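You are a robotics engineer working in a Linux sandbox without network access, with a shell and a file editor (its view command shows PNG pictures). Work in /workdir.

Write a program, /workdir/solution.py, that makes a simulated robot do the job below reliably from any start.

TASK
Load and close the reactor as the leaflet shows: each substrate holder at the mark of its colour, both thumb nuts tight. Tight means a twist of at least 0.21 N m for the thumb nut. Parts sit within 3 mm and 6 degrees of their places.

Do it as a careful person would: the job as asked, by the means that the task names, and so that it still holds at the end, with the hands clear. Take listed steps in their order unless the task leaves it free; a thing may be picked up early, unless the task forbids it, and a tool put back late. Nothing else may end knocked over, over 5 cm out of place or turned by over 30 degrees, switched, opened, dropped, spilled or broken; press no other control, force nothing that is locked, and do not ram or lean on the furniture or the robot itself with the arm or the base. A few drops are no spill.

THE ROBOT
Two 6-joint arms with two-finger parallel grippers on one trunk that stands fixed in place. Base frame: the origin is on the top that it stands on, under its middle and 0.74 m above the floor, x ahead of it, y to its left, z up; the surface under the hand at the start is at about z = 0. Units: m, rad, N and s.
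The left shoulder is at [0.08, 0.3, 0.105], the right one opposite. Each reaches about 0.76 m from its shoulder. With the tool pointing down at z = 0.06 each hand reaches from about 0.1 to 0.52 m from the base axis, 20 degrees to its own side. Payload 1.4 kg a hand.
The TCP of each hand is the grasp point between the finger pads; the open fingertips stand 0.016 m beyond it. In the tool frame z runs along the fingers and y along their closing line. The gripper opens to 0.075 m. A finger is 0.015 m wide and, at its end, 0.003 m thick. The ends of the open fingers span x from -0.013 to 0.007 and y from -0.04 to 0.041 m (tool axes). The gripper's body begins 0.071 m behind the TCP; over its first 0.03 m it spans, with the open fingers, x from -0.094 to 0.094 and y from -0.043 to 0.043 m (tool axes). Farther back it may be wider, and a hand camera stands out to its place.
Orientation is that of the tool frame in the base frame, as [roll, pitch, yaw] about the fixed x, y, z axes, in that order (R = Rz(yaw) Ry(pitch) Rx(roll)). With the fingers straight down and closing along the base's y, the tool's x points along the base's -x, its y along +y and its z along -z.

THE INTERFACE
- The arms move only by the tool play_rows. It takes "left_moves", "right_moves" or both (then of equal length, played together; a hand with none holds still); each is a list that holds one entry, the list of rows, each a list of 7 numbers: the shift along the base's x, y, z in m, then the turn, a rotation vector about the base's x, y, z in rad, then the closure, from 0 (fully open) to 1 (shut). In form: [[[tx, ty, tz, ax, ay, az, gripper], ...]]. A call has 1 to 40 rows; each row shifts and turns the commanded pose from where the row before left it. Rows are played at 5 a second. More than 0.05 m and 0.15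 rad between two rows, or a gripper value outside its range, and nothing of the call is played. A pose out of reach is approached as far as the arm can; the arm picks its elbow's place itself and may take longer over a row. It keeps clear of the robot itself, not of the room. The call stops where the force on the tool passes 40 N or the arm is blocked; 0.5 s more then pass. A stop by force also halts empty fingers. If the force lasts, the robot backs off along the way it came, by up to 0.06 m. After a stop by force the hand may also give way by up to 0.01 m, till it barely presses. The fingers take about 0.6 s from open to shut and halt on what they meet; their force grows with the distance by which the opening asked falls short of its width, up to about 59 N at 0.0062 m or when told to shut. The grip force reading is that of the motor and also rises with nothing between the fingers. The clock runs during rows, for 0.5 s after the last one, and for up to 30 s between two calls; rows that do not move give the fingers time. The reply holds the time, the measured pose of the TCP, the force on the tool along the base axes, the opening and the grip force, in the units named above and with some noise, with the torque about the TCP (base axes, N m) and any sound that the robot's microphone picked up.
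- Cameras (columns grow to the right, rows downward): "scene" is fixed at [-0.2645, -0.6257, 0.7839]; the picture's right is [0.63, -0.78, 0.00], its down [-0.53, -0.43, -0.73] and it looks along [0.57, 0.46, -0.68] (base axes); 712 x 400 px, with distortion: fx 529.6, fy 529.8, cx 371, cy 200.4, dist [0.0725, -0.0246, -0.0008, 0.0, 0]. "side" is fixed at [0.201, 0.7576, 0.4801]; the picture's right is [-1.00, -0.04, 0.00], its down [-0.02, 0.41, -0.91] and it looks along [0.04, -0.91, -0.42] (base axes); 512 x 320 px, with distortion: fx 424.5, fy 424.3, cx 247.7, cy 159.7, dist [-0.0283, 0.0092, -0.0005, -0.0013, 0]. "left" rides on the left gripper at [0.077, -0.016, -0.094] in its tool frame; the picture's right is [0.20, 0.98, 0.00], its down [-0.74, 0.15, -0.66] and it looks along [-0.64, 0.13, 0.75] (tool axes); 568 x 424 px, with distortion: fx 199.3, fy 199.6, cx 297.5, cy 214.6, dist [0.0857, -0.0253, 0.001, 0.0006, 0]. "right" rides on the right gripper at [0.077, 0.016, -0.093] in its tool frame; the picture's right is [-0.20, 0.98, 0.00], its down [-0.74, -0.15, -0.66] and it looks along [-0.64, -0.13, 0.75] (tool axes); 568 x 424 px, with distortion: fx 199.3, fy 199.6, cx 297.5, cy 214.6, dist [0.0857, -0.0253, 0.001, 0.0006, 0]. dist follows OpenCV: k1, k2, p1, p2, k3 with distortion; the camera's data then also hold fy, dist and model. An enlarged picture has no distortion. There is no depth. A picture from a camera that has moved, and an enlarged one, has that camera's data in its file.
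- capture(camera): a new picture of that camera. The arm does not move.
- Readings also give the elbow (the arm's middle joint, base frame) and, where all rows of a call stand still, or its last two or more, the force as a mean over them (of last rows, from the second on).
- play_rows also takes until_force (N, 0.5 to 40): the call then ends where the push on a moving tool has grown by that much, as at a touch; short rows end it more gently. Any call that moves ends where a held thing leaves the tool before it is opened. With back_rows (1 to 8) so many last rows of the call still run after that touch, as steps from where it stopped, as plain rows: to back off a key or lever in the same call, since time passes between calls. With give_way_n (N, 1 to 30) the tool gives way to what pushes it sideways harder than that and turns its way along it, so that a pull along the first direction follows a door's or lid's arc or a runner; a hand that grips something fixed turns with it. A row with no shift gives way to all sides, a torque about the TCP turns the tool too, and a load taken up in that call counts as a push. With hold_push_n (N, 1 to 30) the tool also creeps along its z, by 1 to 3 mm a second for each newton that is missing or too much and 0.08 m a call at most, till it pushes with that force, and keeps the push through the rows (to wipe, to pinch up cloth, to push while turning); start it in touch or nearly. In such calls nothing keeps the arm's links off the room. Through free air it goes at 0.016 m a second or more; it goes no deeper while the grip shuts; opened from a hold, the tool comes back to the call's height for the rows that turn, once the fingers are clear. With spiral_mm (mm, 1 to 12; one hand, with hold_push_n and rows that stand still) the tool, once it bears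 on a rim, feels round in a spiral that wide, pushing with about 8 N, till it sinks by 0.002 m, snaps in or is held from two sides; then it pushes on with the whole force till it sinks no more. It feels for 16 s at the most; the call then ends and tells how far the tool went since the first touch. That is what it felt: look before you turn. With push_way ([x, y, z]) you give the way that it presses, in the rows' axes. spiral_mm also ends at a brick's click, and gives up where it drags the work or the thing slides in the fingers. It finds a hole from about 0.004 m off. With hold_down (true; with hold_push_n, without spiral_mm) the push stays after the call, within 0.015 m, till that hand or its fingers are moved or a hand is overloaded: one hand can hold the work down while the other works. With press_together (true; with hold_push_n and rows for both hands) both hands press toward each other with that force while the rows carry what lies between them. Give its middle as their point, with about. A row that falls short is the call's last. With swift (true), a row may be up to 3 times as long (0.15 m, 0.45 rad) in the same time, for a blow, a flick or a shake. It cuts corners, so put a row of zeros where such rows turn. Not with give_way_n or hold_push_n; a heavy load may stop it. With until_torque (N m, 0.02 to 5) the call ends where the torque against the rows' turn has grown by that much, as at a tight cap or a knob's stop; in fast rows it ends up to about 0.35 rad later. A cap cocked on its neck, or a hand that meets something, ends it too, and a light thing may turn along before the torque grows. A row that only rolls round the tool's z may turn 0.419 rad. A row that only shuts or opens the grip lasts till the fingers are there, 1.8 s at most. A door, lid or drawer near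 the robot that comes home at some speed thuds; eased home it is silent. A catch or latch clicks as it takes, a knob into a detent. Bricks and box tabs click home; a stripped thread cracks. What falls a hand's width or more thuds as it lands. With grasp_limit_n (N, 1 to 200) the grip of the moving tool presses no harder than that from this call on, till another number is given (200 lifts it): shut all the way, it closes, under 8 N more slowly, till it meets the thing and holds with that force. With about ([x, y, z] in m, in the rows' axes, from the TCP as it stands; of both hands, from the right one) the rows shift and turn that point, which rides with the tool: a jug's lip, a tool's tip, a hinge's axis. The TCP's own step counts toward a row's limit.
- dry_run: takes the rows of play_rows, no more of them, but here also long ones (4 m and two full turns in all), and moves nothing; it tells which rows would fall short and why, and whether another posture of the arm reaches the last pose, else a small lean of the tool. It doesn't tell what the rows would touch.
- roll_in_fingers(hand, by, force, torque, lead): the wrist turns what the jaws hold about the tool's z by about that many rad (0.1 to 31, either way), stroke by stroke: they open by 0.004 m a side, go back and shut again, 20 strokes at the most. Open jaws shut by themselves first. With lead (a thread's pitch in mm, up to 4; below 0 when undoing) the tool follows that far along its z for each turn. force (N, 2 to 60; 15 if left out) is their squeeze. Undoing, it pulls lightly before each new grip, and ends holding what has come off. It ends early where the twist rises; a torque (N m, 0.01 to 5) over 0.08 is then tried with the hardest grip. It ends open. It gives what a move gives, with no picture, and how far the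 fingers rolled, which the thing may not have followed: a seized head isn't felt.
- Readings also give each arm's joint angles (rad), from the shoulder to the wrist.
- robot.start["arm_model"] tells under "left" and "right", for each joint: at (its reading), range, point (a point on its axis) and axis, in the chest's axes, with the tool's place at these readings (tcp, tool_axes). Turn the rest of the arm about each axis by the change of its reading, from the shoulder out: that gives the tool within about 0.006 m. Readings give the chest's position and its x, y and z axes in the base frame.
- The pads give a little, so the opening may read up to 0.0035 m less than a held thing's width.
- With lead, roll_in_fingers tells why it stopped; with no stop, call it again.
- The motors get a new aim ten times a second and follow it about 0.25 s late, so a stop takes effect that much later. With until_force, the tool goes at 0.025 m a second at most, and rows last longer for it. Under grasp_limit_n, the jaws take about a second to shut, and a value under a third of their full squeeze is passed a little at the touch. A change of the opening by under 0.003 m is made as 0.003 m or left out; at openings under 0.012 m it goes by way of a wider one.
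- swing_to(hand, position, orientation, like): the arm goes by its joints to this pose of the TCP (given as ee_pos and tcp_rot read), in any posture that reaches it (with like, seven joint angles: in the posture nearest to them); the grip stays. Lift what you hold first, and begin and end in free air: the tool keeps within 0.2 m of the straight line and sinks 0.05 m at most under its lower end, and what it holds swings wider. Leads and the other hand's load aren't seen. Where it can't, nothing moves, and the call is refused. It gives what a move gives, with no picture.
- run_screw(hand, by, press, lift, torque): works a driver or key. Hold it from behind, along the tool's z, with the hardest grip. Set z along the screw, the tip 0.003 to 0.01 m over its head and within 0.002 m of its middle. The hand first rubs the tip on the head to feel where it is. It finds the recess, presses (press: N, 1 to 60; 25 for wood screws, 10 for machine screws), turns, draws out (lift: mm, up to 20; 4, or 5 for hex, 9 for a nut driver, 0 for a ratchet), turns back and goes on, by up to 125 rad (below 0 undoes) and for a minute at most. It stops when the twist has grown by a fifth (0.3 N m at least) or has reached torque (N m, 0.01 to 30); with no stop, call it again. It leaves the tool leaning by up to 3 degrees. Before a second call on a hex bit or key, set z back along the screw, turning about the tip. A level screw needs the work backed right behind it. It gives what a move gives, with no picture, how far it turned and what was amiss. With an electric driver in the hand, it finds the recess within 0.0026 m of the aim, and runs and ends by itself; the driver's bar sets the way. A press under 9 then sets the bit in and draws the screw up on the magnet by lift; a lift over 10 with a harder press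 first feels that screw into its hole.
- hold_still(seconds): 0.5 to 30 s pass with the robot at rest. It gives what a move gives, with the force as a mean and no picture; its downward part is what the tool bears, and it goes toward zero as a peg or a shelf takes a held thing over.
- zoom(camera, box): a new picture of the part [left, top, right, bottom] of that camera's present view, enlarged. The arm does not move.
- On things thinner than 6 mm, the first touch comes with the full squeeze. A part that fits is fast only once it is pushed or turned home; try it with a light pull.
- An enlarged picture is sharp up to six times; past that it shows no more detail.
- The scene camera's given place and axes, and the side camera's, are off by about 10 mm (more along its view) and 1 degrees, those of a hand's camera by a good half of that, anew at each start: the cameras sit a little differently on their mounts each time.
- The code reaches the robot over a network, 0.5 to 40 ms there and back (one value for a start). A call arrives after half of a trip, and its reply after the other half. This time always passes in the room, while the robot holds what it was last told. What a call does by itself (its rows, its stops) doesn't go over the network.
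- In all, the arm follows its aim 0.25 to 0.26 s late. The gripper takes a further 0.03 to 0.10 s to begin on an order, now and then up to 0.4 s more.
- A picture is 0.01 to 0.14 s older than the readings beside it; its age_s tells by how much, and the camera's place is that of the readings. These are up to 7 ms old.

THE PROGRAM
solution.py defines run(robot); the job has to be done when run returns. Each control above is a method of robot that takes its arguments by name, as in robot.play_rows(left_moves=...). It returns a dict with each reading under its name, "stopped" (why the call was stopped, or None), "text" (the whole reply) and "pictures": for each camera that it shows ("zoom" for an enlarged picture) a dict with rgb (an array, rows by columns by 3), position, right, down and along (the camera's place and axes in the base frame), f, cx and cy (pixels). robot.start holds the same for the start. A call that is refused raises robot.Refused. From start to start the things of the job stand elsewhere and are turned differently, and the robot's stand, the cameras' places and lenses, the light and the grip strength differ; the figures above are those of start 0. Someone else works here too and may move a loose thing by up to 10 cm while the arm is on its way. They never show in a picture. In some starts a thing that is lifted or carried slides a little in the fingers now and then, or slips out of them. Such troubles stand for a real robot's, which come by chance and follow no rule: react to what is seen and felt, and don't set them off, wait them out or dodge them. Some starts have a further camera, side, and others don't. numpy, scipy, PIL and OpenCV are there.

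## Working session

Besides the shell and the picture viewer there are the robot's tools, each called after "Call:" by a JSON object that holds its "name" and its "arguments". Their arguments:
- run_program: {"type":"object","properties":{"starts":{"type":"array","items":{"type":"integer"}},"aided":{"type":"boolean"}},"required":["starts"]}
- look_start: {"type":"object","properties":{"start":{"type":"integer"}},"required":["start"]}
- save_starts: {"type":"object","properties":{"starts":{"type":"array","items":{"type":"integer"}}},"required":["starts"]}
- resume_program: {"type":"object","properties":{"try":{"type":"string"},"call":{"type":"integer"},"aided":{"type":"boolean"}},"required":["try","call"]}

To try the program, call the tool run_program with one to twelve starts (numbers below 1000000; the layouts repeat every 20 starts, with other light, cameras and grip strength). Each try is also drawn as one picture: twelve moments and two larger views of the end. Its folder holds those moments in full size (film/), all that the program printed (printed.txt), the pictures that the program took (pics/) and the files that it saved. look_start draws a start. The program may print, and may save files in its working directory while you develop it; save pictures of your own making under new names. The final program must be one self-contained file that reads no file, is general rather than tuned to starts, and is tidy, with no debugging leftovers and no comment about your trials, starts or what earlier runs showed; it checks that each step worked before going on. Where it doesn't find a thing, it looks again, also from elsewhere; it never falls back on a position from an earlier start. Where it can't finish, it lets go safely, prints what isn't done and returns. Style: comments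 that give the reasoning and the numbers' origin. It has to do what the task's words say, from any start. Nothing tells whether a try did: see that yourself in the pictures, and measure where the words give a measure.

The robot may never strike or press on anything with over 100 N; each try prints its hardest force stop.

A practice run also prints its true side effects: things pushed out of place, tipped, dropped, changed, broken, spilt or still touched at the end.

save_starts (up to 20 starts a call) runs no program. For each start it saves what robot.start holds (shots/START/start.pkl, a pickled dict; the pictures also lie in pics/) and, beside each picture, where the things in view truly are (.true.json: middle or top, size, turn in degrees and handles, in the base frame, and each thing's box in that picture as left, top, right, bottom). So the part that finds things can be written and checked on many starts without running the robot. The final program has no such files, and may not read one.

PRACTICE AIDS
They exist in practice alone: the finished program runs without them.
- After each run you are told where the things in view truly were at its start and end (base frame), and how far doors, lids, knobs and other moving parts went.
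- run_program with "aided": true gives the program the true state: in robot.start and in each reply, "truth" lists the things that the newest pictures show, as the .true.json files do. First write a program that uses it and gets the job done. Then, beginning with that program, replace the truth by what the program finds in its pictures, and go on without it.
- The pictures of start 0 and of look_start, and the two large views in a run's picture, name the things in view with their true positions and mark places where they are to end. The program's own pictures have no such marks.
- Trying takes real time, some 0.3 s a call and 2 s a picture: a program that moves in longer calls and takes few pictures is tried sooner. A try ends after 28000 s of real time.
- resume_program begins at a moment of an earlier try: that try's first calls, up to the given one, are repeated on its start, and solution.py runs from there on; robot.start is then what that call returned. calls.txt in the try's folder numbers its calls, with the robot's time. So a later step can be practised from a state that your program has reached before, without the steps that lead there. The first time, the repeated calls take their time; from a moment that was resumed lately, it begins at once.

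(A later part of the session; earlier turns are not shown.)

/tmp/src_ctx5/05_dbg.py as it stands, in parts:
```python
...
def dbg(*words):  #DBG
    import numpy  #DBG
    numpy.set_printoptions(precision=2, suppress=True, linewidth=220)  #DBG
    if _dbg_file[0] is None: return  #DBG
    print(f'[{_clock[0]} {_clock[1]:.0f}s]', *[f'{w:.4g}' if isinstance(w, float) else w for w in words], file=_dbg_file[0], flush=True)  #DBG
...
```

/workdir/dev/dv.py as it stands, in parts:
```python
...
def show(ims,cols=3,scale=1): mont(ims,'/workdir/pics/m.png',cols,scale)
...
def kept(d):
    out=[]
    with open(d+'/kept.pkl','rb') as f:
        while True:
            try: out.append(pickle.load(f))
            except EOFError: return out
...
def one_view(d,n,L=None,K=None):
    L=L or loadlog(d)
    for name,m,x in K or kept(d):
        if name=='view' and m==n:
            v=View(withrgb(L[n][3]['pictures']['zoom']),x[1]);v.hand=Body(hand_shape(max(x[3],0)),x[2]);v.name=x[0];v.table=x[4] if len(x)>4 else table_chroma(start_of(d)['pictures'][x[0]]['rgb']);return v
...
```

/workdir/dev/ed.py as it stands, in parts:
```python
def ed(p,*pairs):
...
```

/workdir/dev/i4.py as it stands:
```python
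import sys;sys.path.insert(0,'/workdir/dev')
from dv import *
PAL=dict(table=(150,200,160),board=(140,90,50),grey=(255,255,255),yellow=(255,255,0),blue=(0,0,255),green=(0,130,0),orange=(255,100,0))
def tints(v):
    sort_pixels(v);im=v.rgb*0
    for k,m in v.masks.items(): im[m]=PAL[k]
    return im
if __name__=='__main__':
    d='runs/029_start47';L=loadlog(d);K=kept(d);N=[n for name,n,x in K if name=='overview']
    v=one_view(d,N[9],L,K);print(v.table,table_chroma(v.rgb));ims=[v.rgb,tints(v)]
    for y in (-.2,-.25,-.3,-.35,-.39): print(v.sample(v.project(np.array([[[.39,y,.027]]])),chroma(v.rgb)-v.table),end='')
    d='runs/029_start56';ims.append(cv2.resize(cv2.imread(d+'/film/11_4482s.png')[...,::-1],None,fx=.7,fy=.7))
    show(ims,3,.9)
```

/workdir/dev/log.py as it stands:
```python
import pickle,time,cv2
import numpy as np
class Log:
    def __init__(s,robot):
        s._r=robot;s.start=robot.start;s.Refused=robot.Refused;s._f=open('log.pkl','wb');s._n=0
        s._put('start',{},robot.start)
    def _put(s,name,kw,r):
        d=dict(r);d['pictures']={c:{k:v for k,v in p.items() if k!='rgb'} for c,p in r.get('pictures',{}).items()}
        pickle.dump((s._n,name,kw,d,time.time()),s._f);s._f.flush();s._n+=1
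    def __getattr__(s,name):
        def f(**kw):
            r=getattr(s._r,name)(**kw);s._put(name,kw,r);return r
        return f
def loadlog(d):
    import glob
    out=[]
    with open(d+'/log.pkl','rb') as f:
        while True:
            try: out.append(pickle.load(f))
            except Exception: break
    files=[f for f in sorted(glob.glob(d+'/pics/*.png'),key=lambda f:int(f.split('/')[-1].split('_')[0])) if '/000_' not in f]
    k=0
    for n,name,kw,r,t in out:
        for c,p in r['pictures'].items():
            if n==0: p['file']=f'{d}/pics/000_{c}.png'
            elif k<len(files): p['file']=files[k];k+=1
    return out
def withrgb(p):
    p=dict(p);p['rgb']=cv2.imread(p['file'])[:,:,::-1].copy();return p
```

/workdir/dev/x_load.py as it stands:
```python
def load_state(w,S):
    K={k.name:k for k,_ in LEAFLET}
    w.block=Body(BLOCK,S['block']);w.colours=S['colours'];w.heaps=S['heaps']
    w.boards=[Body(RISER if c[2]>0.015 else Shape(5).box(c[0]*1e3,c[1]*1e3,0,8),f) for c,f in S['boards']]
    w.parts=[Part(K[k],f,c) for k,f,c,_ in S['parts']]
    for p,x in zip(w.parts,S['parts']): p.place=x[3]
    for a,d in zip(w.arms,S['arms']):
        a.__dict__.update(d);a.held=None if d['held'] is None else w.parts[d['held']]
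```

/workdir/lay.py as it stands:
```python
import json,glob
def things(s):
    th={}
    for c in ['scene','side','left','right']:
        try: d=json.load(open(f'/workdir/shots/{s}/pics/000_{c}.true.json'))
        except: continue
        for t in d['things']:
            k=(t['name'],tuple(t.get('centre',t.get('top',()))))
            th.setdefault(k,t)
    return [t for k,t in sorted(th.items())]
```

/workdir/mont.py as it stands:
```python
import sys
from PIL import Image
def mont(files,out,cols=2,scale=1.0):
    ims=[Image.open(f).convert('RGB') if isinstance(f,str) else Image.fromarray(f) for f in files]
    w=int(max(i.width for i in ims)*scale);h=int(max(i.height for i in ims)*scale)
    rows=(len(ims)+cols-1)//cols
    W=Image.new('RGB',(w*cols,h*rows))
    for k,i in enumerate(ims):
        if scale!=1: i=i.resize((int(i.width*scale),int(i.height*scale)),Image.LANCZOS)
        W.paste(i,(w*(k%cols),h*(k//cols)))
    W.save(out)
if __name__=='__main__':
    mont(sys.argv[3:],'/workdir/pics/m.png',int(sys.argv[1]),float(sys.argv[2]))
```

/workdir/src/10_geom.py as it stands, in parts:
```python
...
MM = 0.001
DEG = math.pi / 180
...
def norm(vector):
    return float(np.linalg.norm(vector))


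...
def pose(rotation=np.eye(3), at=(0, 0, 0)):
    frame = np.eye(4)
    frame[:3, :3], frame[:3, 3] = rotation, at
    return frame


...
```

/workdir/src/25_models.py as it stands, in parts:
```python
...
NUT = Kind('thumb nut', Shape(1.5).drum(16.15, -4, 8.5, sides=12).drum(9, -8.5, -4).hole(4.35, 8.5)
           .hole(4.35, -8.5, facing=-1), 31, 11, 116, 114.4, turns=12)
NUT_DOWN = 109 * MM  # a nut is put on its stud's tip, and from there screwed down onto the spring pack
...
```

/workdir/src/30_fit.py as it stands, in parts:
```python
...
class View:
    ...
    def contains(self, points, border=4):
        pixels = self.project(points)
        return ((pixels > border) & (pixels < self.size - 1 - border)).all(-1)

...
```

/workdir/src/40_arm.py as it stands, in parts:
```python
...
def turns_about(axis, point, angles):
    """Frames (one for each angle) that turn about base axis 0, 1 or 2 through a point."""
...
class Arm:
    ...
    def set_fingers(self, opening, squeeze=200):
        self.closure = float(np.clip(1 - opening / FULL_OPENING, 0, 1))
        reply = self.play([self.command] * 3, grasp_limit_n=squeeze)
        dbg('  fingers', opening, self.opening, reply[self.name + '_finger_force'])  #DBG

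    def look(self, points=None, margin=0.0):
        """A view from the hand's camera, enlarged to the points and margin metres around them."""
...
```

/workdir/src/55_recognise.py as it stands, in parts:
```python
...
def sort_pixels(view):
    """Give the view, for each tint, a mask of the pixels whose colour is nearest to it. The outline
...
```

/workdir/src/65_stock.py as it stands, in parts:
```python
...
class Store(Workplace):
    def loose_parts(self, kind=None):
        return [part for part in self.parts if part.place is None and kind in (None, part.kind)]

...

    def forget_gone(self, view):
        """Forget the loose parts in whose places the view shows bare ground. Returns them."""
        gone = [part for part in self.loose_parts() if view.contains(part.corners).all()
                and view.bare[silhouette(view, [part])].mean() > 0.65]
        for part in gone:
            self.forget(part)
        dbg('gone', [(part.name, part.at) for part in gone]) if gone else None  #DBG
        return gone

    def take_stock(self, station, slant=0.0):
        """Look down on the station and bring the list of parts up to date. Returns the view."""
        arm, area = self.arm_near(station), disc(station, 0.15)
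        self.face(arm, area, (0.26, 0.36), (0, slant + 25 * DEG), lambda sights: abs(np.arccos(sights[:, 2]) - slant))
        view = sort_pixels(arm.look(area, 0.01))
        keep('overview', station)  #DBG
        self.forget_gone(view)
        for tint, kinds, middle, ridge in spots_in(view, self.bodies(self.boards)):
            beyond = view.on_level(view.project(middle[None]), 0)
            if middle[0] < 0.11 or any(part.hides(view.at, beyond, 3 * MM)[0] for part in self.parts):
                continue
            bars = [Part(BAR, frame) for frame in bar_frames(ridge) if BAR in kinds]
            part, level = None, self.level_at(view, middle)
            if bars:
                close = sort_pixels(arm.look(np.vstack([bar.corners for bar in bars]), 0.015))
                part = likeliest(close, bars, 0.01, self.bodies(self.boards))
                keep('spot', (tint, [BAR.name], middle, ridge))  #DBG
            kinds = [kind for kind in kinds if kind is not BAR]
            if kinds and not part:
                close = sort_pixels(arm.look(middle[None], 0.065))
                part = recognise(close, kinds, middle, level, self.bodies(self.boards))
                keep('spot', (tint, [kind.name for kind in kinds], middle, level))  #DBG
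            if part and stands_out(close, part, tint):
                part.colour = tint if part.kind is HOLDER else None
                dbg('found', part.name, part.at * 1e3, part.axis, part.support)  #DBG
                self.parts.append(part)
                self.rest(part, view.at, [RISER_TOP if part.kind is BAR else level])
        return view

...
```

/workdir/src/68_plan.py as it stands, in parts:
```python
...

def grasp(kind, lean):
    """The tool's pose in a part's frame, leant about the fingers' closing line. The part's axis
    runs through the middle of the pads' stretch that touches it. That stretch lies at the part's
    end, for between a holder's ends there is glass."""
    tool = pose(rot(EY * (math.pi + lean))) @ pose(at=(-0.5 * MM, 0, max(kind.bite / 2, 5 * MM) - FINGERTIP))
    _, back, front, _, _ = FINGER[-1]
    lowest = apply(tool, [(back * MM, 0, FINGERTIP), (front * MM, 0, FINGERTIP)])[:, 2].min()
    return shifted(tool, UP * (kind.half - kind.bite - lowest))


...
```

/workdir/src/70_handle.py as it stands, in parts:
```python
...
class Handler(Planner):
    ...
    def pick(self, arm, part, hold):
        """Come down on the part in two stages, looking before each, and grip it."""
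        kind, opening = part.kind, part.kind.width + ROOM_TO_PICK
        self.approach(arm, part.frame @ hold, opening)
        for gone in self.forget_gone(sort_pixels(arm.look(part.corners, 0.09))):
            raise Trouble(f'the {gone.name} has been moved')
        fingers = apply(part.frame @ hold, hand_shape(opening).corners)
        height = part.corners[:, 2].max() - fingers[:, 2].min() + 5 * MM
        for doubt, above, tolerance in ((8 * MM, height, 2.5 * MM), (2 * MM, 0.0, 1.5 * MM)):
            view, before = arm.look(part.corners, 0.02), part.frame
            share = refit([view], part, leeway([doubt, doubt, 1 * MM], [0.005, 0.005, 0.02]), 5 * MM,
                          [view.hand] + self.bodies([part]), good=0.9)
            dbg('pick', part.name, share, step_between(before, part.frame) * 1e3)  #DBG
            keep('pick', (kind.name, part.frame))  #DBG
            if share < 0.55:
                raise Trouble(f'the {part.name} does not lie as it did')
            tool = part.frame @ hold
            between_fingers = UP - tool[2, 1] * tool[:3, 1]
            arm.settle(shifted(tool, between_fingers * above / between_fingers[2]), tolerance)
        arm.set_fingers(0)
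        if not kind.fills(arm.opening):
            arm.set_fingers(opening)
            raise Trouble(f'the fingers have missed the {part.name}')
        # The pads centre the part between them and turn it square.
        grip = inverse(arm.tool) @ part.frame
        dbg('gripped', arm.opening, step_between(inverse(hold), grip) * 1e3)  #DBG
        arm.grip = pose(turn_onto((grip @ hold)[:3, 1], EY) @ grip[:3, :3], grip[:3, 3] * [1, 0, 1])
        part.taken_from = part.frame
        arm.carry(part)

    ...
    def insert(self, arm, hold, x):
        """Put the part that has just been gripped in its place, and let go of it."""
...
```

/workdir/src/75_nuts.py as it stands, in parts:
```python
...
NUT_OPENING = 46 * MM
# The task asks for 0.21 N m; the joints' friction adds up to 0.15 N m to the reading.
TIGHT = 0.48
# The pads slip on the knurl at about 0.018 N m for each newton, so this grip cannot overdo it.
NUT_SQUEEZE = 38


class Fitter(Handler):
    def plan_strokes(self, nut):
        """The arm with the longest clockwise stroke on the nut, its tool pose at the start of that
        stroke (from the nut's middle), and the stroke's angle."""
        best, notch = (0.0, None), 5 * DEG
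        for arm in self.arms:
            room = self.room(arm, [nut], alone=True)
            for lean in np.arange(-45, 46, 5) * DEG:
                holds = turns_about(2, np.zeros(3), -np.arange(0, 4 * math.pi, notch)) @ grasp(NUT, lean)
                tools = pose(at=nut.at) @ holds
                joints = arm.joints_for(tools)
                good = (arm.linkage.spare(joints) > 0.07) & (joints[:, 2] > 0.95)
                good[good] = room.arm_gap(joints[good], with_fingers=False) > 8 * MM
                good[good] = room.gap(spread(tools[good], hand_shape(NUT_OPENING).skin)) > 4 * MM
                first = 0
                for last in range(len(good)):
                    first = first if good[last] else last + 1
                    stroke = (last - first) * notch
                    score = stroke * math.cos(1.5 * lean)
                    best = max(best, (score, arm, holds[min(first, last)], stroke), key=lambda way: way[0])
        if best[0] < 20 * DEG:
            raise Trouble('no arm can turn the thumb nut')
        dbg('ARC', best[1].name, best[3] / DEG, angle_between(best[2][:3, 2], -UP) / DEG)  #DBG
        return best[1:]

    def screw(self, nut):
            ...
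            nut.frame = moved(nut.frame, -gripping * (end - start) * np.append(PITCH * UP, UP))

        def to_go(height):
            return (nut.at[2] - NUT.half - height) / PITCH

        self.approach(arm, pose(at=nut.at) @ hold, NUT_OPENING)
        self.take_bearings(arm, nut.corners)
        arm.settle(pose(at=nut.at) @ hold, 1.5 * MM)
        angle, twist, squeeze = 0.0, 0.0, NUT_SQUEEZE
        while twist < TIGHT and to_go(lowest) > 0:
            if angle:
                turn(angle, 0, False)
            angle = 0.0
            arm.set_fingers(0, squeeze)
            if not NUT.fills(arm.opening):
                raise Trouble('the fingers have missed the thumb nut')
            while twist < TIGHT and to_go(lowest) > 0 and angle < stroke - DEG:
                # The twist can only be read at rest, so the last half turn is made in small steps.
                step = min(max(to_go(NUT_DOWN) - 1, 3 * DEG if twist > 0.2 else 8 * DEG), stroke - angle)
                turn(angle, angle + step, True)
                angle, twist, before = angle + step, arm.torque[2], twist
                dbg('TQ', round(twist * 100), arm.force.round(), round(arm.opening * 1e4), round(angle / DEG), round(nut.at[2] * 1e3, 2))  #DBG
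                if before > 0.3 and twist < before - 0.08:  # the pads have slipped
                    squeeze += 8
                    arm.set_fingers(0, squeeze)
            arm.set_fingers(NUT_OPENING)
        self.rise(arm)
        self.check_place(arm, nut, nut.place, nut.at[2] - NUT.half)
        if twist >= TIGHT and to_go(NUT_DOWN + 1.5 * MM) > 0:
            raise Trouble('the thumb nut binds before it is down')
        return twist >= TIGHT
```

```bash
cd /workdir && cat > dev/t.sh <<'EOF'
#!/bin/bash
# t.sh RUN_startS from to [pattern]
awk -v a=$2 -v b=$3 '{n=substr($1,2)+0} n>=a && n<=b' /workdir/runs/$1/dbg.txt | grep -E "${4:-plan|TROUBLE|found|gone|inspected|pick|gripped|SEAT}" | sed 's/; the commanded pose is now the measured one//g; s/work>advance>//; s/  */ /g; s/array//g; s/\.[0-9][0-9]\?\([] ]\)/&/g' | cut -c1-${W:-170}
EOF
chmod +x dev/t.sh; dev/t.sh 030_start61 270 400
```

```text
[276 465s] inspected liner [489.42 376.88 17.81] [ 0. -1. 0.] 0.9792
[276 465s] plan liner left cost 6.087 end 0 lean -55 (([ 0.18, -0.09, 0.03]), ([0., 0., 1.]))
[279 473s] pick liner 0.9386 [-2.79 2.03 1.28 0.66 0.02 -1.13]
[282 478s] pick liner 0.9362 [-0.34 -0.48 1.28 0.98 0.01 -0.09]
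[284 482s] gripped 0.0348 [-0.2 -0.65 0.77 0.88 0.35 1.69]
[286 494s] TROUBLE the left arm stopped: stopped in row 40 (left hand): the held thing left the tool move_part>set_down>go_to_first>follow>play
[295 511s] found liner [ 150.13 -117.36 17.75] [-0.76 -0.65 -0.01] 0.877
[297 514s] inspected liner [ 145.75 -121.96 18.47] [-0.76 -0.65 0.01] 0.9612
[297 514s] plan liner right cost 8.239 end 0 lean 55 (([ 0.18, -0.16, 0.03]), ([0., 0., 1.]))
[297 514s] TROUBLE no clear way for the right arm move_part>pick>approach>go_to_first
[301 526s] inspected liner [ 149.31 -118.04 18.32] [-0.76 -0.66 -0.01] 0.9751
[301 526s] plan liner right cost 10.62 end 1 lean -95 (([0.26, 0.02, 0.02]), ([-0.5 , -0.87, 0. ]))
[304 533s] pick liner 0.9598 [-1. -0.58 0.53 -1.28 1.68 -8.62]
[306 535s] pick liner 0.9315 [ 0.26 0.13 0.22 -0.68 1.06 -0.1 ]
[308 539s] gripped 0.0348 [-1.2 -0.46 0.23 -0.48 -1.64 -1.31]
[310 544s] TROUBLE the right arm stopped: stopped in row 7 (right hand): the held thing left the tool move_part>set_down>go_to_first>follow>play
[318 558s] found liner [209.49 -38.21 23.52] [-0. 0. -1.] 0.9432
[322 566s] inspected liner [210.25 -41.36 26.17] [-0.01 0.01 -1. ] 0.8822
[322 566s] plan liner left cost 11.71 end 1 lean -50 (([0.46, 0.25, 0.02]), ([0., 1., 0.]))
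[325 581s] gone [('spring pack', ([ 0.41, -0.3 , 0.01]))]
[325 581s] TROUBLE the spring pack has been moved move_part>pick
[332 594s] found spring pack [ 415.23 -304.3 6.71] [-0. 0. 1.] 1
[334 599s] inspected liner [208.87 -37.74 26.06] [ 0. -0. -1.] 0.9307
[334 599s] plan liner left cost 11.74 end 1 lean -50 (([0.46, 0.25, 0.02]), ([0., 1., 0.]))
[337 614s] gone [('clamp bar', ([ 0.36, -0.38, 0.02])), ('spring pack', ([ 0.42, -0.3 , 0.01]))]
[337 614s] TROUBLE the clamp bar has been moved move_part>pick
[344 626s] found clamp bar [ 355.59 -381.49 23.98] [-0. 0.01 1. ] 0.8227
[350 633s] found spring pack [ 415.36 -302.3 3.4 ] [-0. -0. 1.] 0.9787
[352 638s] inspected liner [209.66 -37.78 26.19] [-0.01 -0.01 -1. ] 0.9502
[352 638s] plan liner left cost 11.73 end 1 lean -50 (([0.46, 0.25, 0.02]), ([0., 1., 0.]))
[355 651s] gone [('spring pack', ([ 0.41, -0.3 , 0.01]))]
[355 651s] TROUBLE the spring pack has been moved move_part>pick
[367 669s] found spring pack [ 416.11 -303.72 5.55] [-0. 0. 1.] 1
[369 674s] inspected liner [208.89 -39.18 26.1 ] [-0.01 -0. -1. ] 0.9389
[369 674s] plan liner left cost 11.73 end 1 lean -50 (([0.46, 0.25, 0.02]), ([0., 1., 0.]))
[372 687s] gone [('spring pack', ([ 0.42, -0.3 , 0.01]))]
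[372 687s] TROUBLE the spring pack has been moved move_part>pick
[385 705s] found spring pack [ 415.03 -302.6 3.18] [-0. -0. 1.] 0.9681
[387 712s] inspected liner [208.22 -41.56 26.06] [-0. -0. -1.] 0.9602
[387 712s] plan liner left cost 11.73 end 1 lean -50 (([0.46, 0.25, 0.02]), ([0., 1., 0.]))
[390 725s] gone [('clamp bar', ([ 0.36, -0.38, 0.02])), ('spring pack', ([ 0.41, -0.3 , 0.01]))]
[390 725s] TROUBLE the clamp bar has been moved move_part>pick
```

```bash
cd /workdir && cat > dev/j3.py <<'EOF'
import sys;sys.path.insert(0,'/workdir/dev')
from dv import *
for d in sorted(glob.glob(f'runs/{sys.argv[1]}_*')):
    if 'left the tool' not in open(d+'/dbg.txt').read(): continue
    L=loadlog(d);g={};last={}
    for n,name,kw,r,t in L:
        if name!='play_rows': continue
        h='left' if 'left_moves' in kw else 'right'
        if 'grasp_limit_n' in kw and kw[h+'_moves'][0][0][6]==1: g[h]=r
        if 'left the tool' in (r['stopped'] or ''):
            print(d[-2:],n,'w %.1f %.1f %.1f'%(g[h][h+'_width']*1e3,last[h][h+'_width']*1e3,r[h+'_width']*1e3),'F',g[h][h+'_finger_force'],r[h+'_finger_force'],'dt %.1f'%(r['time']-g[h]['time']),np.array(g[h][h+'_ee_pos']),np.array(r[h+'_ee_pos']),[x[:60] for x in r['text'].split('\n') if 'sound' in x or 'hear' in x or 'thud' in x])
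        last[h]=r
EOF
python dev/j3.py 030
```

```text
61 286 w 34.8 34.8 0.0 F 55.8 43.0 dt 11.8 [0.49 0.34 0.03] [ 0.17 -0.09  0.12] []
61 310 w 34.8 34.8 0.0 F 56.0 30.1 dt 4.6 [ 0.16 -0.12  0.03] [ 0.23 -0.03  0.08] []
62 521 w 33.5 33.5 0.0 F 60.1 46.3 dt 8.7 [ 0.4  -0.33  0.04] [ 0.35 -0.03  0.17] []
65 1027 w 31.1 22.7 5.9 F 31.6 0.5 dt 37.5 [ 0.25 -0.08  0.13] [ 0.26 -0.06  0.13] []
67 148 w 34.3 34.3 0.0 F 52.1 38.7 dt 5.3 [0.43 0.2  0.07] [0.5  0.18 0.18] []
67 250 w 35.0 35.0 0.0 F 51.5 40.0 dt 4.5 [0.58 0.21 0.03] [0.56 0.3  0.07] []
67 602 w 42.7 42.7 0.0 F 52.6 39.9 dt 1.9 [0.38 0.27 0.04] [0.38 0.27 0.07] []
67 846 w 20.6 20.6 0.0 F 51.6 40.1 dt 4.5 [ 0.23 -0.18  0.02] [ 0.28 -0.12  0.12] []
70 898 w 30.8 30.8 0.0 F 50.5 37.3 dt 4.4 [ 0.26 -0.53  0.03] [ 0.35 -0.5   0.1 ] []
70 1060 w 30.4 30.4 0.0 F 50.2 38.9 dt 5.2 [ 0.26 -0.23  0.13] [ 0.26 -0.21  0.13] []
75 942 w 30.7 22.6 0.0 F 30.2 40.2 dt 5.7 [ 0.28 -0.19  0.13] [ 0.28 -0.17  0.13] []
75 1081 w 29.3 22.8 0.0 F 34.2 40.8 dt 12.6 [ 0.28 -0.19  0.13] [ 0.26 -0.18  0.13] []
79 728 w 33.6 33.6 0.0 F 52.0 38.9 dt 4.2 [ 0.39 -0.33  0.04] [ 0.41 -0.3   0.12] []
```

```bash
cd /workdir; dev/t.sh 030_start62 515 700; dev/t.sh 030_start79 725 800
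```

```text
[517 780s] pick clamp bar 0.8953 [ 0.73 -1.05 -0.79 -0.75 -0.12 1.01]
[519 783s] gripped 0.0335 [-0.67 0.55 -0.42 -2.92 -1.71 2.53]
[521 792s] TROUBLE the right arm stopped: stopped in row 27 (right hand): the held thing left the tool move_part>insert>bring>go_to_first>follow>play
[528 800s] SEAT clamp bar 0.5 inf [ 54.33 13.87 -16.54 3.53 -2.43 9.69]
[531 807s] SEAT clamp bar 0.5 inf [ 54.33 13.87 -16.54 3.53 -2.43 9.69]
[534 812s] SEAT clamp bar 0.5 inf [ 54.33 13.87 -16.54 3.53 -2.43 9.69]
[534 812s] TROUBLE the clamp bar is not in its place work>recover>check_place
[726 1063s] gripped 0.0336 [-0.94 -0.18 1.59 -0.07 2.3 2.17]
[728 1067s] TROUBLE the right arm stopped: stopped in row 5 (right hand): the held thing left the tool move_part>insert>bring>go_to_first>follow>play
[786 1159s] gone [('spring pack', ([0.33, 0.63, 0.01]))]
```

```bash
cd /workdir && dev/t.sh 030_start62 700 2500 "plan|TROUBLE|found c|inspected|pick|gripped" | head -24; cat > dev/ov.py <<'EOF'
"""ov.py cols scale run:call ... : the nearest kept view at or after each call (o = overview only, t = tints too)"""
import sys;sys.path.insert(0,'/workdir/dev')
from dv import *
from i4 import tints
ims=[];C={}
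for a in sys.argv[3:]:
    d,n=a.split(':');d='/workdir/runs/'+d;fl=n.lstrip('0123456789');n=int(n[:len(n)-len(fl)])
    if d not in C: C[d]=loadlog(d),kept(d)
    L,K=C[d];m=min(k for name,k,x in K if name==('overview' if 'o' in fl else 'view') and k>=n);v=one_view(d,m,L,K);print(m,end=' ')
    ims.append(v.rgb)
    if 't' in fl: ims.append(tints(v))
show(ims,int(sys.argv[1]),float(sys.argv[2]))
EOF
python dev/ov.py 3 .8 030_start62:524 030_start62:535ot 030_start79:729ot 030_start62:2300o
```

```text
[728 1104s] found clamp bar [311.99 76.08 16.63] [ 0. -0.03 1. ] 0.6862
[731 1128s] inspected clamp bar [309.62 75.46 15.32] [ 0.02 -0.05 1. ] 0.7664
[731 1128s] plan clamp bar right cost 1.32 end 0 lean -10 None
[738 1139s] pick clamp bar 0.6366 [-1.85 -6.52 -0.06 -0.12 0.07 3.72]
[741 1144s] pick clamp bar 0.6766 [-0.99 -3.27 -0.28 -0.29 1.14 4.61]
[744 1149s] TROUBLE the fingers have missed the clamp bar move_part>pick
[750 1165s] inspected clamp bar [308.16 67.15 5.65] [ 0.02 -0.02 1. ] 0.6981
[750 1165s] TROUBLE there is no way to take the clamp bar to its place move_part>plan
[756 1173s] inspected clamp bar [304.56 70.84 16.93] [ 0.04 -0.12 0.99] 0.6962
[756 1173s] TROUBLE there is no way to take the clamp bar to its place move_part>plan
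[764 1185s] TROUBLE the clamp bar is not where it was move_part>inspect
[1194 1850s] found clamp bar [303.3 64.19 14.54] [-0.01 0.02 1. ] 0.7392
[1201 1869s] TROUBLE the clamp bar is not where it was move_part>inspect
[1410 2177s] found clamp bar [308.68 66.09 12.41] [-0. 0.01 1. ] 0.7004
[1417 2199s] TROUBLE the clamp bar is not where it was move_part>inspect
[1670 2613s] found clamp bar [316.34 68.61 12.74] [0.01 0. 1. ] 0.6928
[1685 2634s] TROUBLE the clamp bar is not where it was move_part>inspect
526 538 735 2307 
```

View /workdir/pics/m.png

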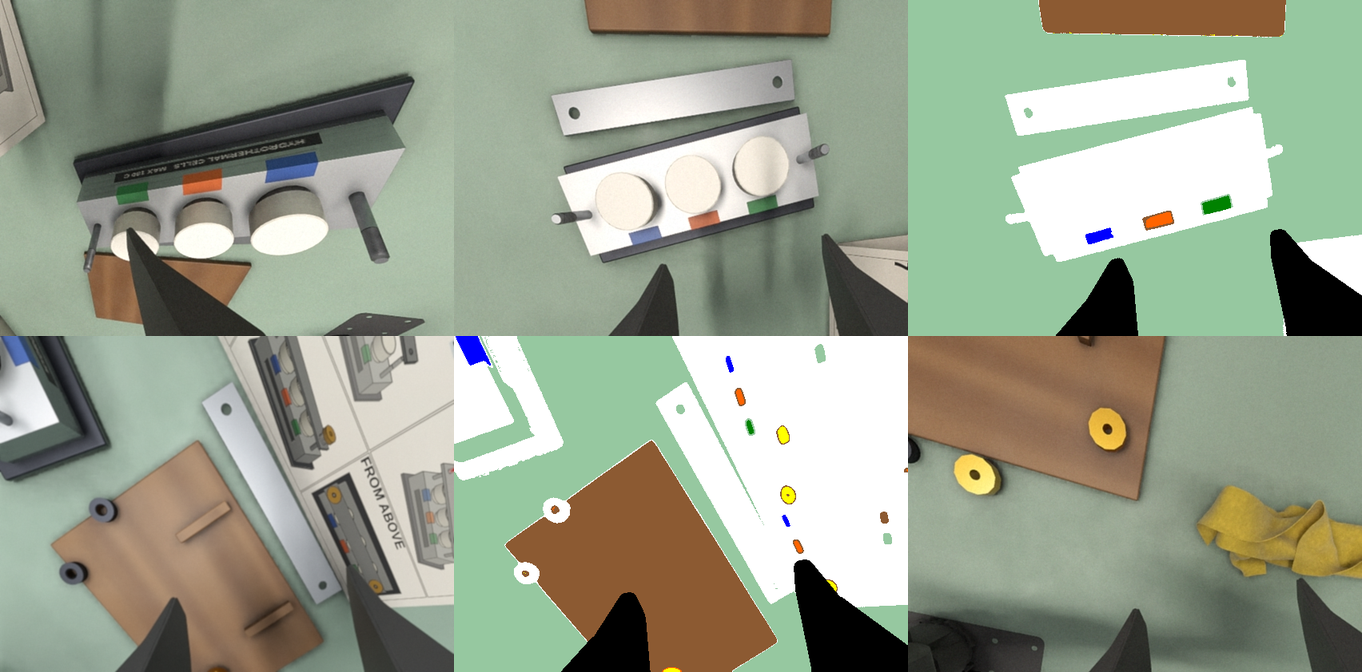

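```bash
cd /workdir; cat > dev/j4.py <<'EOF'
import sys,re,glob,numpy as np
for d in sorted(glob.glob(f'/workdir/runs/{sys.argv[1]}_*')):
    o=[];k='';f=0
    for l in open(d+'/dbg.txt'):
        w=l.split()
        if len(w)<3: continue
        if w[2]=='plan': k={'liner':'L','lid':'D','clamp':'B','spring':'S','thumb':'N'}.get(w[3],'H')
        if w[2]=='gripped': f=1
        if w[2]=='grip' and f:
            f=0;v=np.array(l.split('[')[2].strip(']\n').split(),float)
            o.append(f'{k}{v[2]:.0f}'.replace('-0','0')+(f'/{v[4]:.0f}' if abs(v[4])>35 else ''))
    print(d[-2:],' '.join(o))
EOF
python dev/j4.py 030; python - <<'EOF'
import sys;sys.path.insert(0,'/workdir/dev')
from log import loadlog
L=loadlog('/workdir/runs/030_start67')
for n in (601,602): print([x[:110] for x in L[n][3]['text'].split('\n') if not x.startswith(('right','chest'))])
EOF
```

```text
61 L0 L0 L0 L-1/40
62 L0 L0 L0 H0 H0 H0 D-1 D0 D0/56
63 L0 L1 L0 H-1 H0 H1 H0 D0 D0 D0 B-1 S0 S0 N0 N0
65 L0 L0 L0 L2 H-1 H-1 H1 H-1 D-1 D0 D0 D0 B0 S0 S0/56 N0 N0
67 L0 L0 L-1/40 L1 L2 H1 H0 H0 H1 H0 D0 D-1 D0 B1 S-1 S0 S0 N0
68 L0 L0 L0 H-1 H0 H-1 H0 H0 D0 D0 D-1 B1 S0 S0 N0 N0
70 L0 L0/109 L-1/-63 L0 L-2 L0 H0 H0 H-1 H0 H-1 D0 D2 D-1 B1 S0 S0/-51 S0 N0 N0
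73 L0 L0 L0 H0 H0 H0 D-1 D0 D1/-47 B1 B0 S-1 S0 N0 N0
75 L-1 L0 L-1 H0 H0 H0 D0 D0 D0 B3 S0 S0 N0 N1 N0
76 L-1 L0 L2 L2 L0 H0 H0 H0 H0 H0 D-1 D0 D0/-36 B1 S0 S0 S0
77 L-1 L0 L0 L-1/38 L-3/46 L0 H0 H0 H0 D0 D0 D-1 D0 B1 S0 S0 N0 N0
79 L0 L0 L-1 H0 H0 H0 D0 D0 D0
['time: 967.9', 'left_ee_pos: [0.381, 0.2727, 0.0361]', 'left_tcp_rot: [-3.091, -0.019, -1.595]', 'left_contact_force: [-0.6, -0.8, -0.1]', 'left_mean force: [-0.77, -0.04, 0.25]', 'left_moment: [-0.01, -0.03, 0.05]', 'left_width: 0.0427', 'left_finger_force: 52.6', 'left_joint angles: [-0.065, 0.208, 0.0, 1.958, 0.927, 1.546, 1.482]', 'left_elbow: [0.134, 0.305, 0.3628]', "left joints allow a turn about the tool's z of: [3.665, -0.524]", 'head pan, tilt: [0.049, 1.096]']
['time: 969.8', 'left_ee_pos: [0.3825, 0.2727, 0.0689]', 'left_tcp_rot: [-3.086, -0.019, -1.597]', 'left_contact_force: [-0.6, -0.3, -3.1]', 'left_moment: [0.03, -0.05, 0.04]', 'left_width: 0.0', 'left_finger_force: 39.9', 'left_joint angles: [-0.063, 0.173, 0.0, 1.868, 1.047, 1.546, 1.482]', 'left_elbow: [0.1252, 0.3041, 0.365]', "left joints allow a turn about the tool's z of: [3.665, -0.524]", 'head pan, tilt: [0.049, 1.096]', 'stopped in row 7 (left hand): the held thing left the tool; the commanded pose is now the measured one']
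```

```bash
cd /workdir
tq(){ awk -v a=$2 -v b=$3 '{n=substr($1,2)+0} n>=a && n<=b' runs/$1/dbg.txt | grep -E "TQ|ARC|fingers|TROUBLE" | sed 's/^\[\([0-9]*\) [0-9]*s\]//; s/  */ /g; s/\. / /g; s/\.\]/]/; s/TQ //' | cut -c1-50 | tr '\n' '|'; echo; echo; }; tq 030_start65 1005 1056; tq 030_start70 1050 1062; tq 030_start75 930 943; tq 030_start75 1070 1082
```

```text
 8 [-1 -1 -0] 311 8 117.2| 0 [-0 -1 0] 308 16 117.2| -11 [ 0 -0 0] 294 24 117.1| 39 [0 1 1] 294 32 117.1| 37 [-1 -1 0] 297 35 117.1| 32 [-2 -2 0] 297 38 117.1| 32 [-1 -1 -0] 301 41 117.1| 33 [-1 -2 -1] 304 44 117.1| 30 [ 0 -1 0] 308 47 117| 24 [ 0 -1 1] 311 50 117| 15 [-1 -2 -0] 311 53 117| -1 [0 0 1] 308 61 117| -18 [1 1 1] 297 69 117| 25 [-1 -1 0] 290 77 116.9| 38 [ 0 -1 0] 290 80 116.9| 38 [-2 -3 0] 290 83 116.9| 45 [-1 -0 -0] 294 86 116.9| 37 [-0 1 -0] 297 89 116.9| 36 [ 0 -1 0] 301 92 116.9| 32 [-0 2 1] 301 95 116.9| 24 [0 1 1] 301 98 116.9| 0 [2 6 5] 227 101 116.9| TROUBLE the right arm stopped: stopped in row 5 (| fingers 0.03 0.0301 0.1| ARC right 235 0| fingers 0 0.0311 31.3| 14 [ 0 -2 1] 311 8 116.8| -9 [0 2 1] 304 16 116.8| -11 [-1 0 1] 290 24 116.8| 30 [-0 -1 0] 290 32 116.8| 47 [ 1 -0 -1] 294 35 116.7| 38 [-1 -1 -1] 297 38 116.7| fingers 0 0.0297 41.5| 48 [0 2 1] 297 41 116.7| fingers 0.046 0.0458 0|

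 38 [-1 0 0] 290 40 117.4| 34 [-0 -0 1] 292 43 117.3| 42 [-1 -0 2] 296 46 117.3| 37 [-1 0 3] 296 49 117.3| 39 [-1 0 2] 300 52 117.3| 41 [-3 0 -0] 304 55 117.3| 29 [-2 1 1] 306 58 117.3| fingers 0 0.0304 50.2| 39 [-3 1 1] 304 61 117.3| 47 [-4 1 1] 304 64 117.3| TROUBLE the right arm stopped: stopped in row 5 (|

 fingers 0.046 0.0456 0.1| fingers 0 0.031 31| 3 [-0 -2 0] 308 240 118.7| fingers 0.046 0.0458 0| fingers 0 0.0291 30.6| 8 [2 1 1] 291 240 117.9| fingers 0.046 0.0461 0.1| fingers 0 0.0307 30.2| 9 [-2 4 2] 226 58 117.7| TROUBLE the right arm stopped: stopped in row 5 (|

 fingers 0 0.0293 34.2| 43 [-0 -2 1] 299 8 117.5| 37 [-1 -1 -1] 302 11 117.5| 34 [ 1 -1 -1] 305 14 117.5| 29 [ 0 -0 0] 307 17 117.5| 27 [ 0 -2 -0] 308 20 117.5| 0 [-4 3 2] 228 23 117.5| TROUBLE the right arm stopped: stopped in row 5 (|
```

```bash
cd /workdir && cat > dev/j5.py <<'EOF'
import sys;sys.path.insert(0,'/workdir/dev')
from dv import *
from scipy.spatial.transform import Rotation as Ro
for s,a,b in ((65,1004,1027),(70,1043,1060),(75,940,942),(75,1074,1081)):
    L=loadlog(f'runs/030_start{s}');p0=None;o=[]
    for n in range(a,b+1):
        _,name,kw,r,t=L[n]
        if name!='play_rows' or r['right_width']>.035: continue
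        R=Ro.from_euler('xyz',r['right_tcp_rot']).as_matrix();p=np.array(r['right_ee_pos'])
        if p0 is None: p0=p
        v=(p0-p)@R*1e3;o.append(f'{v[0]:.0f},{v[1]:.0f}')
    print(s,' '.join(o))
EOF
python dev/j5.py; for s in 63 65 68 70 73 75 77; do echo -n "$s: "; grep -E "TQ|SEAT thumb" runs/030_start$s/dbg.txt | awk '{if($3=="SEAT"){printf "S%.1f ",$7;f=0} else if($4>25&&!f){f=1;printf "T@%s ",$NF}}'; echo; done
```

```text
65 0,0 -0,-0 -0,-0 0,0 -2,0 -1,0 -1,0 -0,0 -0,-0 0,0 -0,0 0,0 -0,1 -0,1 1,1 1,2 1,1 1,1 2,2 3,2 4,2 5,2 13,3 18,2
70 0,0 -1,0 -2,0 -1,1 0,1 0,2 0,2 -0,2 0,2 1,3 2,2 2,3 2,3 3,3 3,3 21,3
75 0,0 15,0 27,-3
75 0,0 1,0 1,0 2,0 3,1 4,1 13,1 22,-3
63: S0.1 T@117.5 S-0.0 S-0.7 T@117.7 S0.4 T@117.5 S-0.4 T@117.5 S0.5 T@117.3 S-0.4 
65: S-0.2 S1.0 S-0.3 S-0.1 T@117.4 S-0.0 T@117.2 S0.1 T@117.1 S-0.8 T@116.8 S0.3 
68: S0.4 S0.2 S-0.2 S-0.1 T@116.7 S0.5 T@117.5 S-0.1 T@116.6 S3.1 S0.8 
70: S0.5 T@117.5 S-1.5 S-0.2 S1.2 T@117.4 S0.3 T@117.2 S-0.2 S-0.8 T@117.1 S-0.4 T@116.8 S-0.2 T@117.1 S-0.6 
73: S-1.5 T@117.5 S0.1 S-0.8 T@117.7 S0.4 T@117.4 S0.5 T@117.6 S0.5 T@117.3 S-0.0 
75: S1.0 S1.3 S0.0 S0.6 S-0.2 T@117.7 S0.1 T@116.4 S1.8 T@117.5 S0.8 T@117.4 S0.0 
77: S0.0 S0.9 S0.1 S0.5 T@117 S-0.0 T@117.5 S-0.0 T@116.7 S1.4 
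```

```bash
cd /workdir && cat > /tmp/e5.py <<'EOF'
import sys;sys.path.insert(0,'dev')
from ed import ed
ed('src/68_plan.py','def grasp(kind, lean):','def grasp(kind, lean, middle=0.0):',
"runs through the middle of the pads' stretch that touches it. That stretch lies at the part's\n    end, for","runs through the middle (tool x) of the pads' stretch that touches it. That stretch lies at the\n    part's end, for",
"pose(at=(-0.5 * MM, 0, max","pose(at=(-middle, 0, max")
ed('src/75_nuts.py',"TIGHT = 0.48","TIGHT = 0.45",
"# The pads slip on the knurl at about 0.018 N m for each newton, so this grip cannot overdo it.\nNUT_SQUEEZE = 38\n",
"# The pads slip on the knurl at about 0.012 N m for each newton, so this grip cannot overdo it.\nNUT_SQUEEZE = 55\nNUT_ON_PADS = -3 * MM  # under load the knurl tends to roll off the pads' front edge\n",
"                holds = turns_about(2, np.zeros(3), -np.arange(0, 4 * math.pi, notch)) @ grasp(NUT, lean)\n",
"                holds = turns_about(2, np.zeros(3), -np.arange(0, 4 * math.pi, notch)) @ grasp(NUT, lean, NUT_ON_PADS)\n",
"so the last half turn is made in small steps.","so the last 0.8 mm are made in small steps.",
"max(to_go(NUT_DOWN) - 1, 3 * DEG if twist > 0.2 else 8 * DEG)","max(to_go(NUT_DOWN + 0.8 * MM), 4 * DEG if twist > 0.2 else 10 * DEG)",
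"        angle, twist, squeeze = 0.0, 0.0, NUT_SQUEEZE\n","        angle, twist = 0.0, 0.0\n",
"            arm.set_fingers(0, squeeze)\n            if not","            arm.set_fingers(0, NUT_SQUEEZE)\n            if not",
"angle, twist, before = angle + step, arm.torque[2], twist","angle, twist = angle + step, arm.torque[2]",
("                if before > 0.3","            arm.set_fingers(NUT_OPENING)"),"")
ed('src/65_stock.py','''    def forget_gone(self, view):
        """Forget the loose parts in whose places the view shows bare ground. Returns them."""
        gone = [part for part in self.loose_parts() if view.contains(part.corners).all()
                and view.bare''','''    def forget_gone(self, view, middle, radius):
        """Forget the loose parts around the middle in whose places bare ground shows. Returns them."""
        gone = [part for part in self.loose_parts() if norm(part.at - middle) < radius
                and view.contains(part.corners).all() and view.bare''',"self.forget_gone(view)","self.forget_gone(view, station, 0.18)")
ed('src/70_handle.py',"sort_pixels(arm.look(part.corners, 0.09))):","sort_pixels(arm.look(part.corners, 0.09)), part.at, 0.1):")
EOF
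python /tmp/e5.py; W=200 dev/t.sh 030_start67 985 1020 "plan|TROUBLE|bearings|watch|DIP" | head -24
```

```text
[986 1521s] bearings right 0.779 [-0.71 -4.11 3.02 -9.14 1.63 7.28]
[987 1521s] watch 0.701 [-1.18 -1.53 2.01 -0.32 -0.05 0.04] from [-0.92 0.37 0.09] 0.3047
[987 1521s] DIP 1
[990 1523s] bearings right 0.8105 [-1.14 -2.45 1.64 -4.43 0.84 3.66]
[991 1523s] watch 0.7209 [-0.55 -1.08 2.37 0.56 0.3 0. ] from [-0.92 0.37 0.09] 0.3051
[994 1525s] bearings right 0.8049 [-1.56 -1.46 2.51 -5.05 1.84 3.66]
[995 1525s] watch 0.7555 [-0.72 -1.39 2.29 0.47 -0.09 -0.05] from [-0.92 0.37 0.09] 0.305
[998 1527s] bearings right 0.7534 [-1.7 -0.74 1.5 1.28 1.1 -0.68]
[999 1527s] watch 0.5794 [-0.34 0.18 1.74 0.46 0.05 0.07] from [-0.92 0.37 0.09] 0.3038
[1003 1534s] bearings right 0.2712 [ -3.61 1.81 -7.78 -24.28 -2.81 -18.02]
[1003 1534s] TROUBLE the block is not where it was move_part>insert>dip_in>sight>take_bearings
[1007 1545s] TROUBLE the right arm stopped: out of reach work>recover>free_hands>put_aside>set_down>rise>glide>steer>play
[1011 1555s] TROUBLE no clear way for the right arm work>recover>free_hands>put_aside>set_down>go_to_first
[1014 1564s] TROUBLE no clear way for the right arm work>recover>free_hands>put_aside>set_down>go_to_first
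[1017 1572s] TROUBLE no clear way for the right arm work>recover>free_hands>put_aside>set_down>go_to_first
[1019 1575s] TROUBLE the right arm cannot reach there work>recover>free_hands>put_aside>set_down>rise>over>within_reach
```

```bash
cd /workdir && cat > dev/j6.py <<'EOF'
"""dips per insertion"""
import sys,re,glob,numpy as np
for d in sorted(glob.glob(f'/workdir/runs/{sys.argv[1]}_*')):
    o=[];k=''
    for l in open(d+'/dbg.txt'):
        w=l.split()
        if len(w)<3: continue
        if w[2]=='plan': k={'liner':'L','lid':'D','clamp':'B','spring':'S','thumb':'N'}.get(w[3],'H')
        if w[2]=='DIP':
            if w[3]=='0': o.append(k);n=w[0][1:]
            else: o[-1]=f'{k}x{int(w[3])+1}@{n}'
    print(d.split('start')[1],' '.join(o))
EOF
python dev/j6.py 030; W=150 dev/t.sh 030_start67 955 1000 "miss|watch|DIP|grip" | sed 's/ from.*//' | head -30
```

```text
61 L L
62 L L L H H H D D D
63 L L L H H H D D D B Sx2@639 S N N
65 L Lx2@203 L H H H D D D B Sx2@664 S N N
67 L L L H H H D D D B S S Nx2@938
68 L L L H H H D D D B S S N N
70 L L L H H H D D D B S S N Nx3@948
73 L L L H H H D D D B Sx3@633 S N N
75 L L L H H H D D D B S S N Nx3@858
76 L L L H H H D D D B S Sx3@781 S
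77 L L L H H H D D D Bx2@665 S S Nx2@855 N
79 Lx3@164 L L Hx3@404 H H D D D
[955 1497s] watch 0.7216 [-0. -0.85 1.98 -1.17 0.37 -0.24]
[955 1497s] miss [-0.89 -0.1 0.54 -9.34 7.24 0. ] [([0.42, 0.039, 0.123], 0)]
[958 1499s] grip 0.9011 [-0.01 -0.01 0.03 -0.54 -7.06 -3.09]
[959 1499s] watch 0.7639 [ 0.33 -0.29 2.95 -1. 0.23 -0.15]
[959 1499s] miss [ -1.27 -0.63 -2.09 -11.93 5.68 -0. ] [([0.421, 0.039, 0.127], 0)]
[960 1501s] miss [-0.56 -0.16 -0.43 -7.83 1.87 0. ] [([0.42, 0.038, 0.123], 0)]
[963 1503s] grip 0.7461 [ 0.5 -0.11 0.54 -0.28 -2.71 -4.8 ]
[964 1503s] watch 0.765 [-0.92 -0.78 2.16 -0.87 0.61 0.17]
[964 1503s] miss [ 0.85 0.27 -3.64 -5.38 14.31 -0. ] [([0.42, 0.037, 0.127], 0)]
[965 1506s] miss [ 0.33 -0.52 -2.05 -10.2 15.37 0. ] [([0.42, 0.038, 0.124], 4)]
[966 1508s] miss [ 0.05 -0.09 -1.56 -9.06 18.67 0. ] [([0.42, 0.037, 0.124], 5)]
[969 1510s] grip 0.7396 [ 1.01 -0.2 0.9 6.13 -67.09 -5.36]
[970 1510s] watch 0.7988 [-0.57 -1.43 1.7 -0.47 0.01 -0.16]
[970 1510s] miss [ 1.7 0.95 -9.62 -71.07 38.26 0. ] [([0.418, 0.036, 0.133], 4)]
[973 1512s] grip 0.8987 [ 0.03 -0.05 -0.01 7.35 -5.76 -3.42]
[974 1512s] watch 0.4157 [ 0.53 0.67 2.79 -0.12 0.32 0.03]
[978 1514s] watch 0.7942 [-0.67 -1.25 1.91 -0.66 0.01 -0.12]
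[978 1514s] miss [-0.43 -0.23 -1.47 -8.21 17.01 0. ] [([0.42, 0.038, 0.126], 1)]
[981 1516s] grip 0.8878 [ 0.15 0.01 -0.2 4.74 1.26 2.04]
[982 1516s] watch 0.7553 [-1.29 -1.82 1.26 -0.07 0.07 -0.06]
[982 1516s] miss [ 2.01 -0.02 -5.04 8.69 9.1 0. ] [([0.419, 0.038, 0.129], 1)]
[983 1519s] miss [-0.32 -0.14 -1.91 11.72 16.54 0. ] [([0.421, 0.038, 0.124], 3)]
[986 1521s] grip 0.8758 [ 0.51 0.1 0.66 -0.91 -8.99 7.54]
[987 1521s] watch 0.701 [-1.18 -1.53 2.01 -0.32 -0.05 0.04]
[987 1521s] miss [ 0.35 -0.01 0.64 -9.98 14.51 0. ] [([0.42, 0.038, 0.123], 0)]
[987 1521s] DIP 1
[990 1523s] grip 0.8899 [-0. 0. -0.01 0.38 -1.92 4.82]
[991 1523s] watch 0.7209 [-0.55 -1.08 2.37 0.56 0.3 0. ]
[991 1523s] miss [ -0.2 -0.46 0.37 -15.59 12.28 -0. ] [([0.42, 0.038, 0.123], 0)]
[994 1525s] grip 0.8991 [ 0. -0.15 -0.04 0.37 -9.16 5.55]
```

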